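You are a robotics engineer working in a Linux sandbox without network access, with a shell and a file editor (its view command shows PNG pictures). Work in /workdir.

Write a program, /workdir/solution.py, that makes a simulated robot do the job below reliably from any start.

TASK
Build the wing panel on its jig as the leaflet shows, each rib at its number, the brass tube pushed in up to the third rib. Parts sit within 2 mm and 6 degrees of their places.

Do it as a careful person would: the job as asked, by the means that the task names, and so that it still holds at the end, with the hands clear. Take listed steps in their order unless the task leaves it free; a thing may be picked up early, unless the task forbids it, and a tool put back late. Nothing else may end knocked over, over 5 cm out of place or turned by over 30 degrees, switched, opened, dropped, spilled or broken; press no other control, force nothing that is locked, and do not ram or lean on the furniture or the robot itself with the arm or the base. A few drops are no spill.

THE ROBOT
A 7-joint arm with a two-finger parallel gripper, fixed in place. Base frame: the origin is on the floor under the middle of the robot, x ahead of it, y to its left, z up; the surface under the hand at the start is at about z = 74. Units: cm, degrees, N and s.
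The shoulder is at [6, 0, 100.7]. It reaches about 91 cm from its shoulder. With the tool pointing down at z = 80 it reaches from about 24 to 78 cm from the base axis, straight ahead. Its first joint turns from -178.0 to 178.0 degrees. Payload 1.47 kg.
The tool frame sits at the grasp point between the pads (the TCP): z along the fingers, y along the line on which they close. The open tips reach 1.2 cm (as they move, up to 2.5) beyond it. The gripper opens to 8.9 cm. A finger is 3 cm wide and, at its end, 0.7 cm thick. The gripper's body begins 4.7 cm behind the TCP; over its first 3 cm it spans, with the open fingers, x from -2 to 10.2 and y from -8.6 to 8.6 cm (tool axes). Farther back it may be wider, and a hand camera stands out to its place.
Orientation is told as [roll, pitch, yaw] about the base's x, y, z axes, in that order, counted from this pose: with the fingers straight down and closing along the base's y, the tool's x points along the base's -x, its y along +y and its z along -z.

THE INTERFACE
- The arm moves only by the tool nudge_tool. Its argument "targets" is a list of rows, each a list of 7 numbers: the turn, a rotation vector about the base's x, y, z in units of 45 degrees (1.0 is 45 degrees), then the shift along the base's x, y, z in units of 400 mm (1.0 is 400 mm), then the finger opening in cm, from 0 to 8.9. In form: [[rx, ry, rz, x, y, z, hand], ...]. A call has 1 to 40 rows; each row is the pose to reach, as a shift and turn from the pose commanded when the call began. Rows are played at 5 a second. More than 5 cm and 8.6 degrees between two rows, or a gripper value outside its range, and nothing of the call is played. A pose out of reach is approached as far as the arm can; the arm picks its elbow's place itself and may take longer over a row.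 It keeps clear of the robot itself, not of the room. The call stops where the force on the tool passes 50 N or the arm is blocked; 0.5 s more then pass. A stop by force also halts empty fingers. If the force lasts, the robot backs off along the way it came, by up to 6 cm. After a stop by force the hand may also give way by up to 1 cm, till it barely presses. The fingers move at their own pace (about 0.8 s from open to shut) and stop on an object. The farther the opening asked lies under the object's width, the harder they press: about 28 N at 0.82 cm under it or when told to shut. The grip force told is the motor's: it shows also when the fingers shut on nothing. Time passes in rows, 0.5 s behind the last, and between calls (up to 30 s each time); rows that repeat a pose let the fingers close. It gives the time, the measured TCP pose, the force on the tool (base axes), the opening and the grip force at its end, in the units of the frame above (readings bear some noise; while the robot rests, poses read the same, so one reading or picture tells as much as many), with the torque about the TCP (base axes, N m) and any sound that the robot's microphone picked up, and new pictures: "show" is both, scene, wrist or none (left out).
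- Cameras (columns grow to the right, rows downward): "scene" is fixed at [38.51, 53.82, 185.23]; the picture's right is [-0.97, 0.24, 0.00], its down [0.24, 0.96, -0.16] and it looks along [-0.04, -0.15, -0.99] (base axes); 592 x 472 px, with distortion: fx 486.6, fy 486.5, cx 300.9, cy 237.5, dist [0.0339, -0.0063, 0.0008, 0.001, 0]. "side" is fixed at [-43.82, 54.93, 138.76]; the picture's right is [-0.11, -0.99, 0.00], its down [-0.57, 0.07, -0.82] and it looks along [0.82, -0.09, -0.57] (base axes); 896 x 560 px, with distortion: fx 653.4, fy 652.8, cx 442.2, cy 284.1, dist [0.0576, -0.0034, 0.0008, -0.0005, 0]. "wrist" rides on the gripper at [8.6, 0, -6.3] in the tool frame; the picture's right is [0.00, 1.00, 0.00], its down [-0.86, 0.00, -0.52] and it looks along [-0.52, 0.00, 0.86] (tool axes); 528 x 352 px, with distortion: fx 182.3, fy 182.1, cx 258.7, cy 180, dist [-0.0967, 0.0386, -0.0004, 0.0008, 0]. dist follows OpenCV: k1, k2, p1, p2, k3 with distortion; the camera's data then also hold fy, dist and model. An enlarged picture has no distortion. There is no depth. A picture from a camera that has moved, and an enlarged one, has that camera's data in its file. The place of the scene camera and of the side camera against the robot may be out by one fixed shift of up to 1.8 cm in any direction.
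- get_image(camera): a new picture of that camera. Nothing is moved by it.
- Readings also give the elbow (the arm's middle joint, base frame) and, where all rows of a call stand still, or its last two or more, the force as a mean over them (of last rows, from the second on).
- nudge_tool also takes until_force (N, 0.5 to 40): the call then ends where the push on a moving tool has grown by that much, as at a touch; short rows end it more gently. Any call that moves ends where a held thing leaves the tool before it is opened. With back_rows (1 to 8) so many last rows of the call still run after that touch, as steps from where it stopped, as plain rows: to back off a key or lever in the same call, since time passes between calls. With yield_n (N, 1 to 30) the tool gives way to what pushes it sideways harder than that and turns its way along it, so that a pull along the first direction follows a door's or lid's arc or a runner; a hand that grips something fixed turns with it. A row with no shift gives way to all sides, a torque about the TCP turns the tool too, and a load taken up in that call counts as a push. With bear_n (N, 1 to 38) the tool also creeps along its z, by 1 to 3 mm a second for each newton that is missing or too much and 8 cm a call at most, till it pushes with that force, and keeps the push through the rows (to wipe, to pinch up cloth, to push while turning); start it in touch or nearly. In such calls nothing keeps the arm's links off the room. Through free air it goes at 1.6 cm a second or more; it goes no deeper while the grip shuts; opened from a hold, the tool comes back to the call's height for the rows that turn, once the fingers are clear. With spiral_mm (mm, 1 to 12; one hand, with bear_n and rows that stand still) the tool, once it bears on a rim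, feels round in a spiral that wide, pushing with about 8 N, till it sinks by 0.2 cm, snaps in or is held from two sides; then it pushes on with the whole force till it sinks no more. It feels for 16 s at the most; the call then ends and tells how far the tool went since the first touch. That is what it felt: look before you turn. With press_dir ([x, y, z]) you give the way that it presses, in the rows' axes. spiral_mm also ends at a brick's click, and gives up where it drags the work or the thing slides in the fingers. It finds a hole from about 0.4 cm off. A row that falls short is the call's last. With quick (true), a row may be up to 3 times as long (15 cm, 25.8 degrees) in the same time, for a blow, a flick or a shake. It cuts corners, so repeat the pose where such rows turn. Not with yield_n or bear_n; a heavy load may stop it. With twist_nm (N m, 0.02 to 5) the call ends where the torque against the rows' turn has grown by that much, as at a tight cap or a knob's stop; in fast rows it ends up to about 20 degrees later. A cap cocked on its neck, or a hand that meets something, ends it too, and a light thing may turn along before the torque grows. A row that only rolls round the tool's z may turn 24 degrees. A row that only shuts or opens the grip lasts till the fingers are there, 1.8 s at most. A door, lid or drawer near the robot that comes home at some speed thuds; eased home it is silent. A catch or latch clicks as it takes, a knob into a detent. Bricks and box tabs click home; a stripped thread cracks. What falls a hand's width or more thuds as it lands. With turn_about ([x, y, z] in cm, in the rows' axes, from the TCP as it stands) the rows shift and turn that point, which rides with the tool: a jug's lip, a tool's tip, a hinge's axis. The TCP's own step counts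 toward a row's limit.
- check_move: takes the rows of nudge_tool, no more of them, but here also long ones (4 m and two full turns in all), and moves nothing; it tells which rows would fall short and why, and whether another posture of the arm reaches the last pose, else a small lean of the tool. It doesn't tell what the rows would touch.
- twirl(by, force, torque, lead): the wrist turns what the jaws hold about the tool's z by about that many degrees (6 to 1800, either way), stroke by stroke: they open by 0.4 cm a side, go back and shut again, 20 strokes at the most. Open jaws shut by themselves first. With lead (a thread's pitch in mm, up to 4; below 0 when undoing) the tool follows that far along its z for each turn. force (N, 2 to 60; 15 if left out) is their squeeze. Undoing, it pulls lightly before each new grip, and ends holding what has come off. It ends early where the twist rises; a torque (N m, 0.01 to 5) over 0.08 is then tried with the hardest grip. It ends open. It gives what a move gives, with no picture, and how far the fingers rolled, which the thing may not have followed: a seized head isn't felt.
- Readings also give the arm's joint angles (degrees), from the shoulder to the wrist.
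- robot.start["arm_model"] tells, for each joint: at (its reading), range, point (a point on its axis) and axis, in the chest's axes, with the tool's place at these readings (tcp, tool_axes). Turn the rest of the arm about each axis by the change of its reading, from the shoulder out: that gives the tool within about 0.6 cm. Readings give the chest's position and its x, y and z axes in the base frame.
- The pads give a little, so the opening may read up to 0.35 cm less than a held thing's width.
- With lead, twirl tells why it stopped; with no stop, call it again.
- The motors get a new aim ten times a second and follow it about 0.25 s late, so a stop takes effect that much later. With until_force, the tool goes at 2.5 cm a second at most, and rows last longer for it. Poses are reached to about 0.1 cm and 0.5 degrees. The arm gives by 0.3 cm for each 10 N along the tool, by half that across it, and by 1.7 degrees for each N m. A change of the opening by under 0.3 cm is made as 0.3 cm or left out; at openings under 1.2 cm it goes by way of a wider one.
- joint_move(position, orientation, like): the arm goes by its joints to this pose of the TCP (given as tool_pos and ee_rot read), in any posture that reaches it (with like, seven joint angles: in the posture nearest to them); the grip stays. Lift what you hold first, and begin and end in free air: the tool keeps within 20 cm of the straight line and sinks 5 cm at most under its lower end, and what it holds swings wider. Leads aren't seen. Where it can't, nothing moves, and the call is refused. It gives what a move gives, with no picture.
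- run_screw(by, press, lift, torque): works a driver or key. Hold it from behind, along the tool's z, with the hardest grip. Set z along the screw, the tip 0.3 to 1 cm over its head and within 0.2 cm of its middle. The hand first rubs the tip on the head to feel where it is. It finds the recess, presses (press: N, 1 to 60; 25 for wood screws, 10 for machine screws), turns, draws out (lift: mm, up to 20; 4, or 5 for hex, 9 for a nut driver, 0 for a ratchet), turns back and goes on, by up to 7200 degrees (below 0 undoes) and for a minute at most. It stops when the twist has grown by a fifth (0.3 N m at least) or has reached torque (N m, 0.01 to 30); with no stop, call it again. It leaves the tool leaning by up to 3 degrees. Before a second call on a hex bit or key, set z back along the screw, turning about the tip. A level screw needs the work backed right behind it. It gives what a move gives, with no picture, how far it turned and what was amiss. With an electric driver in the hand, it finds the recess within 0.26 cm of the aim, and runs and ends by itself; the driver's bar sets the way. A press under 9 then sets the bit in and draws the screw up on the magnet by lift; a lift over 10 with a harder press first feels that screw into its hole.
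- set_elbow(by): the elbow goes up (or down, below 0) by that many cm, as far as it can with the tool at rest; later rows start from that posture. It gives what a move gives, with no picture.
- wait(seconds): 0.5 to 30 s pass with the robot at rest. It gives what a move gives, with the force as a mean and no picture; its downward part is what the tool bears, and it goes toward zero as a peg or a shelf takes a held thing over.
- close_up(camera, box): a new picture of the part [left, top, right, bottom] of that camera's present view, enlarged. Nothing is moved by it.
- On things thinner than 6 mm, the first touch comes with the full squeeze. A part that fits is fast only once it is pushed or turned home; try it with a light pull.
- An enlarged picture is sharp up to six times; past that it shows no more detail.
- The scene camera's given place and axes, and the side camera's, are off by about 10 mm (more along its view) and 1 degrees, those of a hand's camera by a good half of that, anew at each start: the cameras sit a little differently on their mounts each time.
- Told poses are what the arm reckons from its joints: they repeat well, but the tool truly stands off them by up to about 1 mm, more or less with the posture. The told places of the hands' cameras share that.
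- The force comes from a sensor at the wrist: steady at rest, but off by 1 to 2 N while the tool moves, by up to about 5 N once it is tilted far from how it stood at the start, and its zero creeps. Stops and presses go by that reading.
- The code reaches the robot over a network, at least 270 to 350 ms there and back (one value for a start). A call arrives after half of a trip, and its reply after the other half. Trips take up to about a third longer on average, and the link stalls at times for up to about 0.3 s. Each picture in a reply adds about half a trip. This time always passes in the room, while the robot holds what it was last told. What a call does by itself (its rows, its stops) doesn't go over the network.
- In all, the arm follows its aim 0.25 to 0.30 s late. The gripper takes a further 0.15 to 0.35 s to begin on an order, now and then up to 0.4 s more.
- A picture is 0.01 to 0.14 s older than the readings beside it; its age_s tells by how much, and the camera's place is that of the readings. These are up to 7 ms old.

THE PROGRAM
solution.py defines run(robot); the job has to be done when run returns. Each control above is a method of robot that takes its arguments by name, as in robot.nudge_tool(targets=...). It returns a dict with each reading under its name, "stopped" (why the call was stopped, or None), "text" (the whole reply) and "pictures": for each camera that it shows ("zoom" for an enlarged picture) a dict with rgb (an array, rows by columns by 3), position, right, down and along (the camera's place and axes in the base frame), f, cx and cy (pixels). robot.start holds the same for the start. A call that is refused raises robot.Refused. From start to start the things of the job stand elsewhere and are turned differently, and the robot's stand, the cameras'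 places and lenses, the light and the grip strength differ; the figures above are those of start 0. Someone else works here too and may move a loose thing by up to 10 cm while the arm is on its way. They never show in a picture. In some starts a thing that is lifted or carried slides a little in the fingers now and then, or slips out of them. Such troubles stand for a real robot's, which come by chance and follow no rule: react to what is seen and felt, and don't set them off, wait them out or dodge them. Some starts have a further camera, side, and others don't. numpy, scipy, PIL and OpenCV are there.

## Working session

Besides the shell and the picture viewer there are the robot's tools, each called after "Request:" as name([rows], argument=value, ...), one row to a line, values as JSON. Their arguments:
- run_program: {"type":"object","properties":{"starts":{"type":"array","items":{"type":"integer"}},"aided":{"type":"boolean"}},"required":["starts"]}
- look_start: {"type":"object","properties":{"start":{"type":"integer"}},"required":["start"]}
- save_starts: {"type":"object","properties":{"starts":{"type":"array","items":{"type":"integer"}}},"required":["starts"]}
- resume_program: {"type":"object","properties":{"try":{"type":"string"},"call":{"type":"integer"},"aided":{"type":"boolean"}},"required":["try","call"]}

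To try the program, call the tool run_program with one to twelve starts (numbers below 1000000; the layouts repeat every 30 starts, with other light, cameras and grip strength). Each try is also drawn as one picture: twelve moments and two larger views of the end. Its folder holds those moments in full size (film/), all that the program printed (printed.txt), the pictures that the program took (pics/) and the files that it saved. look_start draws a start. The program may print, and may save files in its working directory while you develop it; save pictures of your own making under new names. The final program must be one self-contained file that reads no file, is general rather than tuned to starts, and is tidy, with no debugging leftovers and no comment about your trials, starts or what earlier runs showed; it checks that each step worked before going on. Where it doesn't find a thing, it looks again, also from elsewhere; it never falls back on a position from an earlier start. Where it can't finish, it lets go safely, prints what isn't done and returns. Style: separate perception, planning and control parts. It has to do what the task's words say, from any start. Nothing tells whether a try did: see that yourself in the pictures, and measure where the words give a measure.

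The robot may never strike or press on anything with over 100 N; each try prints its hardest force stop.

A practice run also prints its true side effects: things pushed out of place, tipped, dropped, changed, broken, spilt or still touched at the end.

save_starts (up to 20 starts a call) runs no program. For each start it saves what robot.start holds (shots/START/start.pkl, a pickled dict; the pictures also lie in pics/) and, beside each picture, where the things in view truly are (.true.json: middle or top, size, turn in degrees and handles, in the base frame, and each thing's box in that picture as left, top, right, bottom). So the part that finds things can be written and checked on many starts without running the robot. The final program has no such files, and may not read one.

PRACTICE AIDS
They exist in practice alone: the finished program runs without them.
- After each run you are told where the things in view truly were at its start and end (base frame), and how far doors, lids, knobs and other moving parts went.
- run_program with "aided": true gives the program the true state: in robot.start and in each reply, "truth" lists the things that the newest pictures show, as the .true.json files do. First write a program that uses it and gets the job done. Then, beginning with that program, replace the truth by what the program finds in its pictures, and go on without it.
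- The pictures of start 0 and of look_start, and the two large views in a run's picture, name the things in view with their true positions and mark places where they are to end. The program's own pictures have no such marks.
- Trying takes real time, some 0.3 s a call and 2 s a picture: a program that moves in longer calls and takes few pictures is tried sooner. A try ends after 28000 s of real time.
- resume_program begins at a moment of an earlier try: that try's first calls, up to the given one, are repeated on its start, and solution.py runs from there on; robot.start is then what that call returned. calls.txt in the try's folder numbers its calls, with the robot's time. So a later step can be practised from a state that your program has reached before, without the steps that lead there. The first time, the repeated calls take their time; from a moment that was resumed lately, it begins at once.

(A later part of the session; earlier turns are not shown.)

```bash
cd /workdir && cat src/00_head.py src/10_geometry.py src/20_kit.py
```

```text
"""Builds the wing panel on its jig.

The order is the leaflet's: lower spar, ribs W1 to W8, servo mount, servo, stringers and
upper spar, joiner tube. Every part is found in the hand camera's pictures by fitting its
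outline, is measured again in the fingers together with the jig, is set down by feel and is
checked where it sits.

Lengths are in cm and angles in degrees. Poses are 4 x 4 matrices, in the board's frame
unless named otherwise: x along the span from W1 to W8, y from the ribs' noses to their
tails, z up from the green mat.
"""
import copy
import itertools
from collections import Counter
from dataclasses import dataclass, replace

import cv2
import numpy as np
from scipy import ndimage
from scipy.optimize import least_squares
from scipy.spatial.transform import Rotation


class Trouble(Exception):
    """A step did not work out."""


class Slip(Trouble):
    """What was held has left the fingers."""


# ======================================================================================
# Geometry
# ======================================================================================

def pose(place=(0, 0, 0), axes=np.eye(3)):
    result = np.eye(4)
    result[:3, :3], result[:3, 3] = axes, place
    return result


def shift(x=0.0, y=0.0, z=0.0):
    return pose((x, y, z))


def turn(axis, angle):
    return pose(axes=Rotation.from_euler(axis, angle, degrees=True).as_matrix())


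def motion(step):
    """The pose for three shifts and a rotation vector."""
    return pose(step[:3], Rotation.from_rotvec(step[3:], degrees=True).as_matrix())


def step_of(change):
    return np.r_[change[:3, 3], Rotation.from_matrix(change[:3, :3]).as_rotvec(degrees=True)]


def inverse(frame):
    return pose(-frame[:3, 3] @ frame[:3, :3], frame[:3, :3].T)


def carry(frame, points):
    return np.asarray(points, float) @ frame[:3, :3].T + frame[:3, 3]


def gap(first, second):
    """Distance and angle between two poses."""
    step = step_of(inverse(first) @ second)
    return np.linalg.norm(step[:3]), np.linalg.norm(step[3:])


def blend(first, second, share):
    return first @ motion(share * step_of(inverse(first) @ second))


def unit(vectors):
    vectors = np.asarray(vectors, float)
    return vectors / (np.linalg.norm(vectors, axis=-1, keepdims=True) + 1e-12)


def wrap(angle):
    return (angle + 180.0) % 360.0 - 180.0


def bearing(vector):
    return np.degrees(np.arctan2(vector[1], vector[0]))


def circle(u, v, radius, corners=16):
    angles = (np.arange(corners) + 0.5) * 2 * np.pi / corners
    return np.c_[u + radius * np.cos(angles), v + radius * np.sin(angles)]


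def oblong(u0, u1, v0, v1, bevel=0.0):
    if not bevel:
        return [(u0, v0), (u1, v0), (u1, v1), (u0, v1)]
    return [(u0 + bevel, v0), (u1 - bevel, v0), (u1, v0 + bevel), (u1, v1 - bevel),
            (u1 - bevel, v1), (u0 + bevel, v1), (u0, v1 - bevel), (u0, v0 + bevel)]


class Prism:
    """An outline with holes, drawn out along one axis. `order` names the outline's two
    axes and then that one."""

    def __init__(self, order, outline, low, high, holes=()):
        self.order = ["xyz".index(name) for name in order]
        self.low, self.high = min(low, high), max(low, high)
        self.rings = [self._wound(outline, 1)] + [self._wound(hole, -1) for hole in holes]
        self.starts = np.vstack(self.rings)
        self.sides = np.vstack([np.roll(ring, -1, axis=0) - ring for ring in self.rings])
        self.least = self._lift(self.starts.min(axis=0), self.low)
        self.most = self._lift(self.starts.max(axis=0), self.high)

    @staticmethod
    def _wound(ring, sense):
        ring = np.array(ring, float)
        area = cv2.contourArea(ring.astype(np.float32), oriented=True)
        return ring if area * sense > 0 else ring[::-1]

    def _lift(self, flat, height):
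        point = np.zeros(3)
        point[self.order] = flat[0], flat[1], height
        return point

    def _holds(self, flat):
        offset = flat[:, None] - self.starts
        spans = (offset[..., 1] < 0) != (offset[..., 1] < self.sides[:, 1])
        side = offset[..., 0] * self.sides[:, 1] - offset[..., 1] * self.sides[:, 0]
        return (spans & ((side < 0) == (self.sides[:, 1] > 0))).sum(axis=1) % 2 == 1

    def contains(self, points):
        height = points[:, self.order[2]]
        return (height > self.low) & (height < self.high) & self._holds(points[:, self.order[:2]])

    def edges(self):
        """Yields each edge's two ends and the normals of the two faces that meet in it."""
        for ring in self.rings:
            sides = unit(np.roll(ring, -1, axis=0) - ring)
            normals = [self._lift((side[1], -side[0]), 0) for side in sides]
            for k, corner in enumerate(ring):
                for height, sign in ((self.low, -1), (self.high, 1)):
                    yield (self._lift(corner, height), self._lift(ring[(k + 1) % len(ring)], height),
                           normals[k], self._lift((0, 0), sign))
                yield self._lift(corner, self.low), self._lift(corner, self.high), normals[k - 1], normals[k]

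    def hides(self, points, eye):
        """Which of the points this prism hides from the eye."""
        rays = eye - points
        rays[np.abs(rays) < 1e-9] = 1e-9
        bounds = np.stack([(self.least - points) / rays, (self.most - points) / rays])
        enter = np.maximum(bounds.min(axis=0).max(axis=1), 0)
        leave = np.minimum(bounds.max(axis=0).min(axis=1), 1)
        hidden = enter < leave
        if hidden.any():
            first = (points + enter[:, None] * rays)[hidden][:, self.order[:2]]
            path = ((leave - enter)[:, None] * rays)[hidden][:, None, self.order[:2]]
            offset = self.starts - first[:, None]
            cross = path[..., 0] * self.sides[:, 1] - path[..., 1] * self.sides[:, 0] + 1e-12
            on_path = (offset[..., 0] * self.sides[:, 1] - offset[..., 1] * self.sides[:, 0]) / cross
            on_side = (offset[..., 0] * path[..., 1] - offset[..., 1] * path[..., 0]) / cross
            cuts = (np.abs(on_path - 0.5) < 0.5) & (np.abs(on_side - 0.5) < 0.5)
            hidden[hidden] = cuts.any(axis=1) | self._holds(first + path[:, 0] / 2)
        return hidden

    def distance(self, points, limit):
        """The least distance of the points, below zero if one lies inside; at most `limit`."""
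        points = points[((points > self.least - limit) & (points < self.most + limit)).all(axis=1)]
        if not len(points):
            return limit
        flat, height = points[:, self.order[:2]], points[:, self.order[2]]
        offset = flat[:, None] - self.starts
        along = np.clip((offset * self.sides).sum(axis=2) / (self.sides ** 2).sum(axis=1), 0, 1)
        across = np.linalg.norm(offset - along[..., None] * self.sides, axis=2).min(axis=1)
        across[self._holds(flat)] *= -1
        beyond = np.maximum(self.low - height, height - self.high)
        outside = np.hypot(np.maximum(across, 0), np.maximum(beyond, 0))
        return min(limit, (outside + np.minimum(np.maximum(across, beyond), 0)).min())


def block(x0, x1, y0, y1, z0, z1):
    return Prism("xyz", oblong(x0, x1, y0, y1), z0, z1)


class Shape:
    """A body made of prisms, with points strewn along its edges."""

    def __init__(self, prisms, spacing=0.2):
        self.prisms = list(prisms)
        rows = []
        for prism in self.prisms:
            for start, end, left, right in prism.edges():
                length = np.linalg.norm(end - start)
                count = max(1, round(length / spacing))
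                places = start + np.outer((np.arange(count) + 0.5) / count, end - start)
                rest = np.r_[(end - start) / count, left, right]
                rows.append(np.c_[places, np.tile(rest, (count, 1))])
        self.points, self.strides, self.left, self.right = np.split(np.vstack(rows), 4, axis=1)
        self.least = np.min([prism.least for prism in self.prisms], axis=0)
        self.most = np.max([prism.most for prism in self.prisms], axis=0)
        self.corners = np.array(list(itertools.product(*zip(self.least, self.most))))
        beside, across = (self.contains(self.points + 0.003 * side * (self.left - self.right)) for side in (1, -1))
        self.seam = (beside | across) & ~self.contains(self.points + 0.003 * (self.left + self.right))

    def contains(self, points):
        return np.any([prism.contains(points) for prism in self.prisms], axis=0)

    def outline(self, eye):
        """Which edge points lie on a contour, and which on a sharp crease that faces the eye."""
        rays = eye - self.points
        left, right = (rays * self.left).sum(axis=1) > 0, (rays * self.right).sum(axis=1) > 0
        sharp = (self.left * self.right).sum(axis=1) < 0.8
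        return (left != right) & ~self.seam, left & right & sharp & ~self.seam

    def hides(self, points, eye):
        hidden = np.zeros(len(points), bool)
        for prism in self.prisms:
            hidden |= prism.hides(points, eye)
        return hidden

    def distance(self, points, limit):
        points = points[((points > self.least - limit) & (points < self.most + limit)).all(axis=1)]
        return min(prism.distance(points, limit) for prism in self.prisms) if len(points) else limit


def lever_arms(shape):
    """How far a shape reaches from each of its three axes."""
    squares = (shape.corners ** 2).max(axis=0)
    return np.sqrt(squares.sum() - squares)


def clearance(bodies, others, limit=1.0):
    """The least gap between two lists of (shape, pose); at most `limit`."""
    for (shape, frame), (other, other_frame) in itertools.product(bodies, others):
        relative = inverse(other_frame) @ frame
        corners = carry(relative, shape.corners)
        reach = max(limit, 0.01)
        if (corners.min(axis=0) < other.most + reach).all() and (corners.max(axis=0) > other.least - reach).all():
            limit = min(limit, other.distance(carry(relative, shape.points), reach),
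                        shape.distance(carry(inverse(relative), other.points), reach))
    return limit


# ======================================================================================
# The kit and the gripper
# ======================================================================================

MAT_HEIGHT = 75.5        # the mat over the floor, as a first guess
TABLE_Z = -1.5
BENCH_END = 57.0
JIG_TOP = 1.6
SLOT_FLOOR = 2.6         # the ribs and the lower spar rest at this height
SPAR_LINE = 3.3
RIB_PITCH = 4.5
RIB_THICKNESS = 0.3
STAND_FLOOR = 0.6
STAND_TOP = 1.2
STAND_WIDTH = 1.36
STAND_LINE = 2.0         # where the ribs' spar notches lie in their stands
STANDS = [side * (25.5 + 5.2 * k) for side in (-1, 1) for k in range(4)]
RACK_TOP = 1.2
FINGER_WIDTH = 3.1
WIDE_OPEN = 8.9
CRADLE = (-32.0, -11.0, 1.4)
TUBE_HOLE = (-1.6, 1.1)
FRONT_NOTCH, MAIN_NOTCH, REAR_NOTCH, MOUNT_NOTCH = (-3.1, 1.5), (0.0, 1.82), (4.2, 1.0), (2.1, 1.22)


def station(index):
    return (index - 3.5) * RIB_PITCH


def rib_tail(index):
    return 12.5 - 0.75 * index


def fork(middle, slot, width, foot, floor, top, flare=0.15):
    """The outline of a block with a flared slot."""
    half = [(slot / 2, floor), (slot / 2, top - 0.25), (slot / 2 + flare, top), (width / 2, top), (width / 2, foot)]
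    return [(middle + u, v) for u, v in half] + [(middle - u, v) for u, v in reversed(half)]


def rib_shape(index):
    """A rib; its origin is the middle of the lower spar notch's mouth."""
    tail = rib_tail(index)
    aft = np.linspace(0, 1, 11)
    crest = np.vstack([[(-4.0, 1.69), (-3.3, 2.03), (-2.4, 2.21), (-1.4, 2.35)], np.c_[aft * tail, 2.4 - 2 * aft ** 1.72]])

    def top(y):
        return np.interp(y, *crest.T)

    notches = [(*FRONT_NOTCH, 0.54), (*MAIN_NOTCH, 0.64), (*REAR_NOTCH, 0.54)]
    if index in (3, 4):
        notches.append((*MOUNT_NOTCH, 2.04))
    back = [[tuple(corner)] for corner in crest if all(abs(corner[0] - y) > width / 2 + 0.11 for y, _, width in notches)]
    for y, floor, width in notches:
        walls = []
        for side in (-1, 1):
            wall, lip = y + side * width / 2, y + side * (width / 2 + 0.1)
            flared = side * y <= 0
            rim = [(lip, top(lip)), (wall, top(lip) - 0.17)] if flared else [(wall, top(wall))]
            walls += (rim + [(wall, floor)])[::-side]
        back.append(walls)
    belly = [(tail, 0), (0.42, 0), (0.32, 0.15), (0.32, 0.6), (-0.32, 0.6), (-0.32, 0.15), (-0.42, 0),
             (-3.9, 0), (-4.4, 0.25), (-4.6, 0.75), (-4.35, 1.35)]
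    holes = [circle(*TUBE_HOLE, 0.35, 12)] if index < 2 else []
    outline = belly + [corner for piece in sorted(back) for corner in piece]
    return Shape([Prism("yzx", outline, -RIB_THICKNESS / 2, RIB_THICKNESS / 2, holes)], 0.15)


def rod_shape(side):
    return Shape([Prism("yzx", oblong(-side / 2, side / 2, -side / 2, side / 2), -18, 18)], 0.15)


def mount_shape():
    """The mount; its origin is the middle of its bounding box, like the servo's."""
    plate = Prism("xyz", oblong(-2.6, 2.6, -1, 1), 0.25, 0.55, [oblong(-1.18, 1.18, -0.63, 0.63)])
    return Shape([plate, block(-2.05, 2.05, 0.63, 1, -0.55, 0.25), block(-2.05, 2.05, -1, -0.63, -0.55, 0.25)], 0.1)


def servo_shape():
    """The servo, with its hub toward +x."""
    case = [block(-1.15, 1.15, -0.48, 0.48, -1.24, 0.88), block(-1.03, 1.03, -0.6, 0.6, -1.24, 0.88),
            block(-1.03, 1.03, -0.48, 0.48, -1.4, 1.0)]
    labels, flange = block(-0.91, 0.91, -0.605, 0.605, -1.21, -0.2), block(-1.6, 1.6, -0.55, 0.55, 0.03, 0.18)
    hub = [Prism("xyz", circle(0.5, 0, 0.51), 1.0, 1.26), Prism("xyz", circle(0.5, 0, 0.58), 1.26, 1.36)]
    return Shape([*case, labels, flange, *hub], 0.08)


def jig_shape():
    prisms = [block(-19.5, 19.5, -3.5, 16.5, 0, JIG_TOP)]
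    for index in range(8):
        clip = fork(station(index), 0.34, 1.34, JIG_TOP, SLOT_FLOOR, 3.3)
        for y in (SPAR_LINE - 3.8, SPAR_LINE + rib_tail(index) - 1.4):
            prisms.append(Prism("xzy", clip, y - 0.5, y + 0.5))
    for side in (-1, 1):
        prisms.append(Prism("yzx", fork(SPAR_LINE, 0.64, 1.44, JIG_TOP, SLOT_FLOOR, 3.3), side * 16.9, side * 17.9))
        prisms.append(Prism("xyz", oblong(side * 18.3 - 0.25, side * 18.3 + 0.25, 2.58, 4.02), JIG_TOP, 3.27))
    return Shape(prisms, 0.25)


def stands_shape():
    """The ribs' stands, the rods' rack and the tube's cradle."""
    prisms = [Prism("xzy", fork(x, 0.36, STAND_WIDTH, 0, STAND_FLOOR, STAND_TOP), y - 0.6, y + 0.6)
              for x in STANDS for y in (-1.0, 7.6)]
    prisms += [block(x - 0.6, x + 0.6, -16.4, -4.8, 0, RACK_TOP) for x in (-13, 13)]
    prisms += [Prism("yzx", fork(-11, 0.66, 1.44, 0, 1.1, 1.55), x - 0.4, x + 0.4) for x in (-36, -28)]
    return Shape(prisms, 0.3)


JIG = jig_shape()
STAND_SET = stands_shape()
BOARD = Shape([block(-45, 45, -17, 17, TABLE_Z, 0)], 0.5)
TABLE = Shape([block(-80, 80, -18.5, 50, TABLE_Z - 3, TABLE_Z)], 5.0)
KEEP_OUT = Shape([Prism("yzx", [(19, TABLE_Z), (32, 30), (45, 30), (45, TABLE_Z)], -25, 26),      # the leaflet
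                  block(36, 62, 19, 46, TABLE_Z, 8)], 1.0)                                       # the rag
FURNITURE = [(shape, np.eye(4)) for shape in (JIG, STAND_SET, BOARD, TABLE, KEEP_OUT)]


def ground_height(x, y):
    on_board = (np.abs(x) < 45) & (np.abs(y) < 17)
    on_jig = (np.abs(x) < 19.5) & (np.abs(y - 6.5) < 10)
    return np.where(on_jig, JIG_TOP, np.where(on_board, 0.0, TABLE_Z))


def finger_reach(opening):
    """How far the finger tips reach beyond the grasp point."""
    return float(np.interp(opening, (0, 1, 2, 3.5, 5, 7, 8.9), (2.5, 2.55, 2.57, 2.52, 2.35, 1.92, 1.2)))


def finger_shape():
    """One finger; its origin is the middle of the pad's front edge, and y points outward."""
    backing = [(0.7, 0), (1.35, -1.2), (1.35, -4.2), (0.7, -4.2)]
    knuckle = [(0.35, -3.9), (1.65, -3.9), (1.9, -4.7), (4.6, -5.8), (4.6, -7.4), (0.35, -7.4)]
    pad = block(-FINGER_WIDTH / 2, FINGER_WIDTH / 2, 0, 0.7, -5.3, 0)
    return Shape([pad, Prism("yzx", backing, -1.15, 1.15), Prism("yzx", knuckle, -1.7, 1.7)], 0.2)


FINGER = finger_shape()
PALM = Shape([block(-2, 2.6, -5, 5, -11, -4.7), block(-5, 5, -5, 5, -22, -9), block(2.6, 10.2, -2, 2, -12, -7.5)], 1.0)
CAMERA_BODY = Shape([block(7, 10.2, -2.2, 2.2, -9, -4.7)], 1.0)


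def finger_bodies(tool, opening):
    return [(FINGER, tool @ turn("z", angle) @ shift(0, opening / 2, finger_reach(opening))) for angle in (0, 180)]


def gripper_bodies(tool, opening):
    return finger_bodies(tool, opening) + [(PALM, tool), (CAMERA_BODY, tool)]


RODS = ("spar", "stringer")
LONG = (*RODS, "tube")
SMALL = ("mount", "servo")
WOODEN = ("rib", "spar", "mount")


@dataclass(eq=False)
class Part:
    name: str
    kind: str
    shape: Shape
    seat: np.ndarray            # where it is to end
    pose: np.ndarray = None     # where it was last seen, if it isn't in the fingers
    trace: np.ndarray = None    # the pose at which to look first when it is missing
    done: bool = False


def surroundings(parts, without=None):
    """All that stands on the table, as far as it is known."""
    return FURNITURE + [(part.shape, part.pose) for part in parts if part is not without and part.pose is not None]


def make_parts():
    """The parts in the leaflet's order."""
    def on_ribs(x, spot, lift):
        return shift(x, SPAR_LINE + spot[0], SLOT_FLOOR + spot[1] + lift)

    spar, stringer = rod_shape(0.6), rod_shape(0.5)
    tube = Shape([Prism("yzx", circle(0, 0, 0.3, 24), -6, 6)], 0.15)
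    ribs = [Part(f"rib W{k + 1}", "rib", rib_shape(k), on_ribs(station(k), (0, 0), 0)) for k in range(8)]
    return [Part("lower spar", "spar", spar, on_ribs(0, (0, 0), 0.3)), *ribs,
            Part("servo mount", "mount", mount_shape(), on_ribs(0, MOUNT_NOTCH, -0.25)),
            Part("servo", "servo", servo_shape(), on_ribs(0, MOUNT_NOTCH, 0.28)),
            Part("rear stringer", "stringer", stringer, on_ribs(0, REAR_NOTCH, 0.25)),
            Part("front stringer", "stringer", stringer, on_ribs(0, FRONT_NOTCH, 0.25)),
            Part("upper spar", "spar", spar, on_ribs(0, MAIN_NOTCH, 0.3)),
            Part("joiner tube", "tube", tube, on_ribs(station(2) - RIB_THICKNESS / 2 - 6, TUBE_HOLE, 0))]
```

```bash
cd /workdir && cat src/80_job.py
```

```text
# ======================================================================================
# Handling
# ======================================================================================

# From how far a part is brought slowly to its seat.
RUN_UP = {"rib": 1.2, "mount": 2.2, "servo": 1.9, "spar": 1.3, "stringer": 1.3, "tube": 2 * RIB_PITCH + 0.9 - TUBE_STUB}
MOST_PROBES = 18


class Fitter:
    """Picks parts up and sets them down."""

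    def __init__(self, pilot, parts):
        self.pilot, self.parts = pilot, parts
        self.arm, self.planner = pilot.arm, pilot.planner
        self.biases = {}            # for each kind of part, where its seat was felt, against where it was seen
        self.pushed_to = None       # the tool's pose at the end of the last push on the tube

    # ---------------------------------------------------------------- taking hold

    def sight_closely(self, part):
        """Measures a part from right over it."""
        level = np.abs(part.pose[2, :3]) < 0.7
        spread = np.r_[np.where(level, 0.15, 0.04), (2, 2, 2) if part.kind in SMALL else (0.2, 0.2, 0.3)]
        if part.kind == "rib":
            spread[1] = 0.05
        fit = fit_part(self.pilot.near_views(part, part.pose), part, part.pose, spread, surroundings(self.parts, part))
        if fit.match < 0.35 or displacement(part, fit.pose, part.pose) > 0.7:
            part.trace, part.pose = part.pose, None
            raise Trouble("it is no longer where it was")
        part.trace = part.pose = fit.pose

    def reach_for(self, move):
        """Brings the fingers down to the part."""
        arm, part = self.arm, move.part
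        self.pilot.travel(move.grasp.tool(part.pose))
        if move.action != "straighten":
            self.sight_closely(part)
        tool = move.grasp.tool(part.pose)
        arm.set_fingers(move.opening)
        arm.follow([raised(drawn_back(tool, 3.2), max(0.0, arm.aim[2, 3] - tool[2, 3] - 3.2))], 2.0, rest=0)
        arm.settle(drawn_back(tool, 3.2))
        feeling = move.grasp.shallow or move.action == "drag"
        if arm.follow([drawn_back(tool, 0.5 * feeling)], 0.35, guard=4) and feeling:
            arm.follow([drawn_back(tool, -0.6)], 0.1, guard=3)
        if arm.tool[2, 3] > tool[2, 3] + 0.3:
            arm.follow([drawn_back(arm.aim, 3.2)], 1.0)
            part.pose = None
            raise Trouble("the fingers met something")

    def grip(self, move):
        arm, pilot, part, grasp = self.arm, self.pilot, move.part, move.grasp
        if grasp.shallow:
            arm.follow([drawn_back(arm.aim, 0.06)], 0.1)
        arm.set_fingers(max(0.0, grasp.width - 1.5))
        if abs(arm.width - grasp.width) > 0.15 + 0.2 * grasp.width:
            arm.set_fingers(move.opening)
            arm.follow([drawn_back(arm.aim, 3.2)], 1.0)
            part.pose = None
            raise Trouble("the fingers missed it")
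        pilot.held, pilot.hold = part, squared(inverse(arm.tool) @ grasp.gripped(part.pose), inverse(grasp.grip))
        part.pose, self.pushed_to = None, None

    def let_go(self):
        pilot, part = self.pilot, self.pilot.held
        opening, _ = self.planner.widest_opening(part, raised(self.arm.tool, 0.3), self.arm.width, (1.0, 0.7, 0.45))
        part.trace = part.pose = nearest_twin(part, self.arm.tool @ pilot.hold)
        pilot.held = None
        self.arm.set_fingers(opening)

    # ---------------------------------------------------------------- setting down

    def feel(self, goal, axes, run_up, beyond, guard):
        """Moves in to the goal against the third of the axes. Returns how far the tool fell short of it,
        and the push on it along the other two."""
        arm = self.arm
        if arm.width < arm.opening + 0.12:
            raise Slip("the fingers are empty")
        arm.settle(shift(*run_up * axes[:, 2]) @ goal)
        before = arm.force
        arm.follow([shift(*-beyond * axes[:, 2]) @ goal], 0.15, guard=guard)
        return (arm.tool[:3, 3] - goal[:3, 3]) @ axes[:, 2], (arm.force - before) @ axes[:, :2]

    def feel_into(self, place, axes, run_up, beyond, guard, first, span):
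        """Brings the held part to the place, trying beside it where it doesn't go in. Returns
        where, across the way in, the place was found, or None."""
        felt = []
        while len(felt) < MOST_PROBES and (probe := next_probe(felt, first, span)) is not None:
            goal = shift(*axes[:, :2] @ probe) @ place @ inverse(self.pilot.hold)
            short, push = self.feel(goal, axes, run_up, beyond, guard)
            if short < 0.33:
                return probe + 0.03 * np.clip(push, -2, 2)
            felt.append((probe, short, push))
            self.arm.follow([shift(*run_up * axes[:, 2]) @ goal], 0.6, rest=0)
        return None

    def seat(self, target):
        pilot, part = self.pilot, self.pilot.held
        axes, beyond, guard = (turn("y", -90)[:3, :3], 0.0, 3) if part.kind == "tube" else (np.eye(3), 1.0, 6)
        pilot.travel(shift(*RUN_UP[part.kind] * axes[:, 2]) @ target @ inverse(pilot.hold))
        span = (0 if is_free_to_slide(part) else 4, 4)
        bias = self.biases.get(part.kind, np.zeros(2)) * np.sign(span)
        found = self.feel_into(pilot.jig_offset() @ target, axes, RUN_UP[part.kind], beyond, guard, bias, span)
        if found is None:
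            raise Trouble("it did not go in")
        self.biases[part.kind] = np.clip((bias + found) / 2, -0.1, 0.1)
        self.let_go()

    def lay(self, target):
        goal = target @ inverse(self.pilot.hold)
        self.pilot.travel(raised(goal, 1.5))
        if self.feel_into(target, np.eye(3), 1.5, 1.0, 4, np.zeros(2), (2, 0)) is None:
            self.feel(goal, np.eye(3), 1.5, 1.0, 4)
        self.let_go()

    def unload(self):
        """Lays down what is in the fingers: on a proper rest if it can, else on the open mat."""
        pilot, part, arm = self.pilot, self.pilot.held, self.arm
        frame = arm.tool @ pilot.hold
        if part.kind == "tube" and displacement(part, frame, part.seat) < RUN_UP["tube"] + TUBE_STUB:
            arm.follow([shift(x=station(0) - 1 - carry(frame, part.shape.most)[0]) @ arm.aim], 0.5)
        self.lay(self.planner.way_out(part, frame, pilot.hold, arm.width))

    # ---------------------------------------------------------------- whole moves

    def drag(self, move):
        arm, part = self.arm, move.part
        way = shift(*(landmarks(part, move.target) - landmarks(part, part.pose))[1, :2])
        arm.follow([raised(arm.aim, -0.2)], 0.1)
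        arm.follow([way @ arm.aim], 0.4, guard=12)
        arm.follow([raised(arm.aim, 1.5)], 0.5, rest=0)
        part.trace = move.target

    def carry_out(self, move):
        self.reach_for(move)
        if move.action == "drag":
            return self.drag(move)
        self.grip(move)
        if move.action == "straighten":
            self.arm.follow([raised(self.arm.aim, -0.5)], 0.1, guard=4)
            return self.let_go()
        self.arm.follow([raised(self.arm.aim, 1.2)], 0.4, rest=0)
        return self.seat(move.target) if move.action == "seat" else self.lay(move.target)

    def push_tube(self, tube):
        """Pushes the tube's end with the shut fingers: at first nearly home, and then by what is seen to be left.
        A push up to a stop would tilt W3."""
        arm = self.arm
        left = tube.seat[0, 3] - tube.pose[0, 3]
        if self.pushed_to is None:
            goal = pinch(carry(tube.seat, (tube.shape.least[0] - FINGER_WIDTH / 2 - 0.35, 0, -0.5)), hand(180), 0).grip
        else:
            goal = shift(x=left - 0.04) @ self.pushed_to
        behind = shift(x=-left - 0.6) @ goal
        self.pilot.travel(behind)
        arm.set_fingers(0)
        if not arm.follow([behind], 0.4, guard=4):
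            raise Trouble("the fingers met something")
        arm.settle(behind)
        arm.follow([goal], 0.1, guard=4)
        self.pushed_to = shift(x=arm.tool[0, 3] - goal[0, 3]) @ goal
        arm.follow([shift(x=-1) @ arm.aim], 0.5)


# ======================================================================================
# The job
# ======================================================================================

STEPS_PER_PART = 25


class Job:
    def __init__(self, robot):
        self.parts = make_parts()
        self.pilot = Pilot(robot, self.parts)
        self.scout = Scout(robot, self.pilot, self.parts)
        self.fitter = Fitter(self.pilot, self.parts)
        self.steps, self.failures = Counter(), Counter()
        self.shaken = False         # whether something may have upset what is already seated

    def next_move(self, part):
        """The best move that the arm can make; after failures, a later one."""
        skipped = self.failures[part] % 6
        moves = filter(self.pilot.can_do, itertools.islice(self.pilot.planner.moves(part), 40))
        moves = list(itertools.islice(moves, skipped + 1))
        if not moves:
            part.trace, part.pose = part.pose, None
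            raise Trouble("no way was found to take hold of it")
        return moves[skipped % len(moves)]

    def advance(self, part):
        """Takes one step toward seating the part, and looks at what came of it."""
        self.pilot.unwind()
        for lost in self.parts:
            if lost.pose is None and (lost is part or lost.trace is not None):
                self.scout.find(lost)
        if self.shaken:
            self.scout.review()
            self.shaken = False
        elif is_threaded(part):
            self.fitter.push_tube(part)
            self.scout.inspect([part])
        else:
            move = self.next_move(part)
            self.fitter.carry_out(move)
            if move.action in ("lay", "drag"):
                self.scout.find(move.part)
            elif part.kind != "tube":
                self.scout.inspect([part])
                self.shaken = move.action == "straighten" or part is self.scout.of_kind("rib")[-1]

    def recover(self, part, trouble):
        """Empties the hand after a trouble, and forgets the poses that are now in doubt."""
        pilot, held = self.pilot, self.pilot.held
        print(f"{part.name}: {trouble}")
        self.failures[part] += not isinstance(trouble, Slip)
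        if held:
            try:
                if not isinstance(trouble, Slip):
                    self.fitter.unload()
            except Slip:
                pass
            frame = pilot.arm.tool @ pilot.hold
            if pilot.held:
                held.trace = laid(held, pose(axes=frame[:3, :3]), *landmarks(held, frame)[1, :2])
            pilot.held, held.pose, self.shaken = None, None, True
        elif self.failures[part] % 3 == 0:
            for other in pilot.planner.unplaced(part):
                if other.kind in SMALL:
                    other.trace, other.pose = other.pose, None

    def build(self):
        self.scout.sight_jig()
        self.scout.calibrate()
        self.scout.survey()
        while part := next((part for part in self.parts if not part.done), None):
            self.steps[part] += 1
            if self.steps[part] > STEPS_PER_PART:
                raise Trouble(f"the {part.name} could not be fitted")
            try:
                self.advance(part)
            except Trouble as trouble:
                self.recover(part, trouble)
            if all(part.done for part in self.parts):
                self.scout.review()

    def withdraw(self):
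        if self.pilot.held:
            self.fitter.unload()
        if self.pilot.planner.shoulder is not None:
            self.pilot.stand_clear()


def run(robot):
    job = Job(robot)
    for step in (job.build, job.withdraw):
        try:
            step()
        except Trouble as trouble:
            print(f"Stopped: {trouble}.")
    undone = [part.name for part in job.parts if not part.done]
    print("Not in place: " + ", ".join(undone) if undone else "The wing panel is built.")
```

```bash
cd /workdir && cat src/60_control.py src/70_scout.py
```

```text
# ======================================================================================
# Control
# ======================================================================================

class Arm:
    """Moves the tool through poses given in the board's frame."""

    def __init__(self, robot):
        self.robot = robot
        self.board = np.eye(4)                  # the board's pose in the base frame
        self._read(robot.start)
        self.home = pose(self._measured[:3, 3], Rotation.from_matrix(
            np.transpose(np.dot(robot.start["arm_model"]["tool_axes"], robot.start["chest axes"]))).as_matrix())
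        self._aim = self.home
        self.opening = self.width

    def _read(self, reply):
        axes = Rotation.from_euler("xyz", reply["ee_rot"], degrees=True).as_matrix() @ np.diag([-1.0, 1.0, -1.0])
        self._measured = pose(reply["tool_pos"], axes)
        self._force = np.array(reply.get("mean force", reply["wrist_force"]), float)
        self.width = reply["grip_width"]
        self.joints = reply["joint angles"]

    @property
    def tool(self):
        return inverse(self.board) @ self._measured

    @property
    def aim(self):
        return inverse(self.board) @ self._aim

    @property
    def force(self):
        return self._force @ self.board[:3, :3]

    def _rows(self, goals):
        spins = Rotation.from_matrix([goal[:3, :3] @ self._aim[:3, :3].T for goal in goals]).as_rotvec(degrees=True)
        return [[float(value) for value in (*spin / 45, *(goal[:3, 3] - self._aim[:3, 3]) / 40, self.opening)]
                for spin, goal in zip(spins, goals)]

    def _play(self, goals, **options):
        """Plays one row for each pose. Tells whether they ran to their end."""
        try:
            reply = self.robot.nudge_tool(targets=self._rows(goals), **options)
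        except self.robot.Refused as refusal:
            raise Trouble(f"the robot refused a move: {refusal}") from None
        self._read(reply)
        short = any(key.startswith("out of reach") for key in reply)
        if short or reply["stopped"] or "stopped" in reply["text"]:
            self._aim = self._measured
            if "left the tool" in reply["text"]:
                raise Slip("it slipped out of the fingers")
            if short:
                raise Trouble("the arm does not reach there")
            return False
        self._aim = goals[-1]
        return True

    def can_follow(self, poses):
        chosen = np.unique(np.linspace(0, len(poses) - 1, 40).round().astype(int))
        try:
            reply = self.robot.check_move(targets=self._rows([self.board @ poses[k] for k in chosen]))
        except self.robot.Refused:
            return False
        return "would fall short" not in reply["text"]

    def follow(self, poses, stride=4.0, guard=None, rest=1):
        """Goes through the poses in rows of `stride` cm. With a guard it stops at a touch of that
        force and returns False."""
        goals, last = [], self._aim
        for goal in poses:
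            goal = self.board @ goal
            distance, angle = gap(last, goal)
            count = int(np.ceil(max(distance / stride, angle / min(8.0, 4 * stride), 0.01)))
            goals += [blend(last, goal, (k + 1) / count) for k in range(count)]
            last = goal
        goals += [last] * rest
        while goals:
            count = next((k for k, goal in enumerate(goals[:40]) if gap(self._aim, goal)[1] > 165), 40)
            if not self._play(goals[:count], **({"until_force": guard} if guard else {})):
                if guard:
                    return False
                raise Trouble("the arm was stopped on its way")
            goals = goals[count:]
        return True

    def settle(self, goal, stride=2.0):
        """Goes to a pose in free air, and takes out what is left of the error."""
        self.follow([goal], stride)
        for _ in range(2):
            distance, angle = gap(self.tool, goal)
            if distance < 0.05 and angle < 0.2:
                break
            self._aim = self._measured
            self.follow([goal], stride)

    def change_posture(self, joints):
        """Takes the posture nearest to those joint angles, and comes back to the same pose."""
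        angles = Rotation.from_matrix(self._measured[:3, :3] @ np.diag([-1.0, 1.0, -1.0])).as_euler("xyz", degrees=True)
        try:
            self._read(self.robot.joint_move(position=self._measured[:3, 3].tolist(), orientation=angles.tolist(), like=joints))
        except self.robot.Refused:
            return
        self._aim = self._measured

    def set_fingers(self, opening):
        self.opening = float(np.clip(opening, 0, WIDE_OPEN))
        self._play([self._aim] * 3)
        for _ in range(3):
            before = self.width
            if abs(self.width - self.opening) < 0.1:
                break
            self._play([self._aim] * 2)
            if abs(self.width - before) < 0.06:
                break


class Pilot:
    """Takes the hand, and what it holds, from place to place."""

    def __init__(self, robot, parts):
        model = robot.start["arm_model"]
        self.arm = Arm(robot)
        self.eye = Eye(robot, self.arm)
        self.planner = Planner(model, parts)
        self._shoulder = np.array(robot.start["chest position"]) + model["point"][1]
        self.held = None        # the part in the fingers
        self.hold = None        # its pose in the tool's frame

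    def set_board(self, board):
        self.arm.board = board
        self.planner.shoulder = carry(inverse(board), self._shoulder)

    def _way(self, goal):
        arm = self.arm
        twist = wrap(self.planner.twist(arm.aim) + arm.joints[-1]) - arm.joints[-1]
        if self.held:
            return self.planner.way(arm.aim, twist, goal, arm.width, (self.held.shape, self.hold))
        return self.planner.way(arm.aim, twist, goal, WIDE_OPEN)

    def travel(self, goal):
        """Goes up, across and down to above the goal, or to the goal if that is high enough.
        An empty hand opens on the way, which clears the camera's view."""
        poses = self._way(goal)
        if poses[0][2, 3] > self.arm.aim[2, 3] + 0.3:
            self.arm.follow(poses[:1], 1.5, rest=0)
        if not self.held:
            self.arm.opening = WIDE_OPEN
        self.arm.follow(poses, 3.0 if self.held else 4.5)

    def stand_clear(self):
        self.travel(shift(self.planner.shoulder[0], -8, 28) @ hand(90))

    def unwind(self):
        """Goes back to a plain posture if the shoulder's joints have wound up against each other."""
        if abs(self.arm.joints[2]) > 90:
            self.stand_clear()
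            direction = bearing(carry(self.arm.board, self.arm.tool[:3, 3]) - self._shoulder)
            self.arm.change_posture([float(direction), 10.0, 0.0, 95.0, 0.0, 75.0, 0.0])

    def can_do(self, move):
        """Asks the robot whether the arm gets through the whole of a move."""
        grasp = move.grasp
        there, goal = grasp.tool(move.part.pose), move.target @ grasp.grip
        onward = self.planner.way(there, self.planner.twist(there), goal, grasp.width, (move.part.shape, inverse(grasp.grip)))
        return self.arm.can_follow([*self._way(there), there, *onward, goal])

    def look_from(self, target, headings, distance, leans=(0,)):
        """Brings the camera to look at the target. Tells whether that could be done."""
        tool = self.planner.viewpoint(self.eye.mount, np.array(target, float), headings, distance, leans)
        if tool is None:
            return False
        try:
            self.travel(tool)
        except Trouble:
            return False
        return True

    def jig_offset(self):
        """The jig's pose as the arm's readings have it from here."""
        view = self.eye.wide()
        bodies = [(part.shape, part.pose) for part in self.planner.parts if part.pose is not None]
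        if self.held:
            bodies.append((self.held.shape, view.tool @ self.hold))
        fit = fit_shape([view], JIG, np.eye(4), (0.08, 0.08, 0.03, 0.04, 0.04, 0.15), bodies)
        return fit.pose if fit.match > 0.4 else np.eye(4)

    def near_views(self, part, frame):
        """Enlarged pictures of a part at or under the fingers."""
        points = carry(frame, part.shape.points[::5])
        if part.kind in SMALL:
            return [self.eye.close(points)]
        ahead = carry(inverse(self.arm.tool), points)[:, 0]
        groups = [points[ahead > 1.5], points[ahead < (0 if part.kind == "rib" else 1.5)]]
        return [self.eye.close(group, 0.5) for group in groups if len(group)]


# ======================================================================================
# Looking about
# ======================================================================================

GOOD_MATCH = 0.45
SEARCH_STOPS = (24, 43, 0, -22, -40)        # along the board
THREE_SIDES = ((180, 160, 200, 135), (90, 110, 70), (0, 20, 45))


class Scout:
    """Finds the jig and the parts, and measures the parts where they sit."""

    def __init__(self, robot, pilot, parts):
        self.robot, self.pilot, self.parts = robot, pilot, parts
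        self.arm, self.eye = pilot.arm, pilot.eye

    def of_kind(self, *kinds):
        return [part for part in self.parts if part.kind in kinds]

    # ---------------------------------------------------------------- the jig

    def sight_jig(self):
        """Brings the camera over the jig and corrects the board's pose by what it sees."""
        views = [View(picture) for picture in self.robot.start["pictures"].values()]
        for distance in (30, 38, 34):
            self.pilot.set_board(find_board(views))
            self.pilot.look_from((0, 4, JIG_TOP), (90,), distance)
            view = self.eye.wide()
            fit = find_jig(view, np.eye(4))
            if fit.match > GOOD_MATCH:
                self.pilot.set_board(self.arm.board @ shift(*fit.pose[:3, 3]) @ turn("z", bearing(fit.pose[:3, 0])))
                return
            view.camera = view.told
            views = [view, View(self.robot.get_image(camera="scene")["pictures"]["scene"])]
        raise Trouble("the jig was not found")

    def calibrate(self):
        """Finds the board's exact pose and how the camera sits on the hand."""
        arm = self.arm
        sightings = []
        for x, heading, lean in ((0, 180, 0), (6, 135, 0), (0, 90, 15), (-6, 45, 0), (0, 0, 0), (0, 90, 0)):
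            if self.pilot.look_from((x, 6.5, JIG_TOP), (heading,), 21, (lean,)):
                view = self.eye.wide()
                fit = find_jig(view, np.eye(4))
                if fit.match > GOOD_MATCH:
                    sightings.append((view, fit.pose))
        if len(sightings) < 4:
            raise Trouble("the jig was not seen clearly enough")
        above = shift(0, 7, JIG_TOP + finger_reach(0) + 2) @ hand(90)
        self.pilot.travel(above)
        arm.set_fingers(0)
        arm.follow([above], 0.5, guard=4)
        if arm.follow([raised(above, -4)], 0.12, guard=3):
            raise Trouble("the jig's top was not felt")
        level = arm.tool[2, 3] - finger_reach(0) - JIG_TOP
        self.eye.mount, correction = calibrate(sightings, self.eye.mount, level)
        self.pilot.set_board(arm.board @ correction)

    # ---------------------------------------------------------------- the parts, where they are kept

    def survey_ribs(self):
        sightings = {}
        for stands in np.reshape(STANDS, (-1, 2)):
            if self.pilot.look_from((stands.mean(), 6, 1.8), (180, 160), 19, (-10, 0)):
                view = self.eye.close([(x, y, z) for x in stands for y in (-3, 15) for z in (0.6, 3)], 0.5)
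                sightings.update({x: [view] for x in stands})
        for rib, frame in name_ribs(sightings, self.of_kind("rib")).items():
            rib.pose = frame

    def survey_rods(self):
        self.pilot.look_from((0, -11, RACK_TOP), (90,), 21, (20,))
        wide = self.eye.wide()
        ends = [self.eye.close([(x * side, y, 1.5) for x in (11, 19.5) for y in (-16, -5)], 0.5) for side in (-1, 1)]
        for kind, guess in reversed(scan_rack(wide)):
            part = next((part for part in self.of_kind(kind) if part.pose is None), None)
            if part:
                fit = fit_part(ends, part, guess, resting_play(part), FURNITURE)
                if fit.match > 0.35:
                    part.pose = fit.pose

    def survey_tube(self):
        tube, = self.of_kind("tube")
        self.pilot.look_from(CRADLE, (90, 45), 17)
        view = self.eye.close(CRADLE + tube.shape.corners, 1.5)
        fit = fit_part([view], tube, shift(*CRADLE), resting_play(tube), FURNITURE)
        if fit.match > GOOD_MATCH:
            tube.pose = fit.pose

    def survey(self):
        self.survey_rods()
        self.survey_tube()
        self.survey_ribs()
        self.search(self.of_kind(*SMALL)[::-1], SEARCH_STOPS[:2])

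    # ---------------------------------------------------------------- the parts, anywhere

    def look_around(self, points, margin, distance):
        """Enlarged pictures of the points from up to three sides."""
        middle = (np.min(points, axis=0) + np.max(points, axis=0)) / 2
        return [self.eye.close(points, margin) for headings in THREE_SIDES if self.pilot.look_from(middle, headings, distance)]

    def examine(self, part, guess):
        """Looks closely at where a part is thought to be, and gives it its pose if it is there."""
        points = carry(guess, part.shape.corners)
        views = self.look_around(points, 2.2, max(17, 0.6 * np.ptp(points, axis=0).max()))
        if len(views) > 1:
            part.pose = locate(views, part, guess, surroundings(self.parts, part))

    def search(self, parts, stops):
        """Looks for the parts from over one stop after another."""
        for x in stops:
            missing = [part for part in parts if part.pose is None]
            views = self.look_around([(x + dx, y, 0) for dx in (-15, 15) for y in (-17, 17)], 1, 28) if missing else []
            for part in missing if views else ():
                silhouettes, tried = Silhouettes(views, part, surroundings(self.parts)), []
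                while part.pose is None and len(tried) < 3 and (guesses := silhouettes.poses(tried)):
                    self.examine(part, guesses[0])
                    tried.append(landmarks(part, guesses[0])[1])

    def find(self, part):
        """Looks for a part where it was last known to be, and then all over the bench."""
        part.pose, stops = None, SEARCH_STOPS
        if part.trace is not None:
            self.examine(part, part.trace)
            x = float(np.clip(part.trace[0, 3], min(stops), max(stops)))
            stops = [x, *sorted(stops, key=lambda stop: abs(stop - x))]
        self.search([part], stops)
        if part.pose is None:
            raise Trouble(f"the {part.name} was not found")

    # ---------------------------------------------------------------- the parts on the jig

    def inspect(self, parts):
        """Measures parts against the jig, each from two directions or more, and notes whether they are seated."""
        points = np.vstack([carry(part.seat, part.shape.points) for part in parts])
        low, high = points[:, 0].min(), points[:, 0].max()
        stations = np.linspace(low + 4.5, high - 4.5, 2 + (len(parts) > 1)) if high - low > 15 else [(low + high) / 2]
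        sides = [(135, -15), (45, -15)] if any(part.kind not in LONG for part in parts) else [(90, -15)]
        sides += [(90, 45)] if any(part.kind in LONG for part in parts) else []
        views = []
        for k, x in enumerate(stations):
            near = points[np.abs(points[:, 0] - x) < 7.5]
            for heading, lean in sides[::-1 if k % 2 else 1]:
                if self.pilot.look_from((near.min(axis=0) + near.max(axis=0)) / 2, (heading, 90), 19, (lean, 0)):
                    view = self.eye.close(near)
                    view.camera = inverse(self.pilot.jig_offset()) @ view.camera
                    views.append(view)
        for part in parts:
            spread = np.r_[0.2, 0.2, 0.2, np.minimum(3, 12 / lever_arms(part.shape))]
            spread[3] *= part.kind not in LONG
            if part.kind == "tube":
                spread *= (2, 0.15, 0.15, 0, 0.1, 0.1)
            fit = fit_part(views, part, part.seat, spread, surroundings(self.parts, part))
            part.pose, part.trace = fit.pose if fit.match > 0.4 else None, part.seat
            part.done = is_seated(part)

    def review(self):
        """Checks all that has been seated; what seems amiss gets a second look of its own. A part
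        with others seated on it can't have left its place, though a rib may have come to lean."""
        seated = [part for part in self.parts if part.done]
        if seated:
            self.inspect(seated)
        for part in reversed(seated):
            if not part.done:
                self.inspect([part])
            if not part.done and not is_askew(part) and self.pilot.planner.is_built_in(part, part.seat):
                part.pose, part.done = part.seat, True
```

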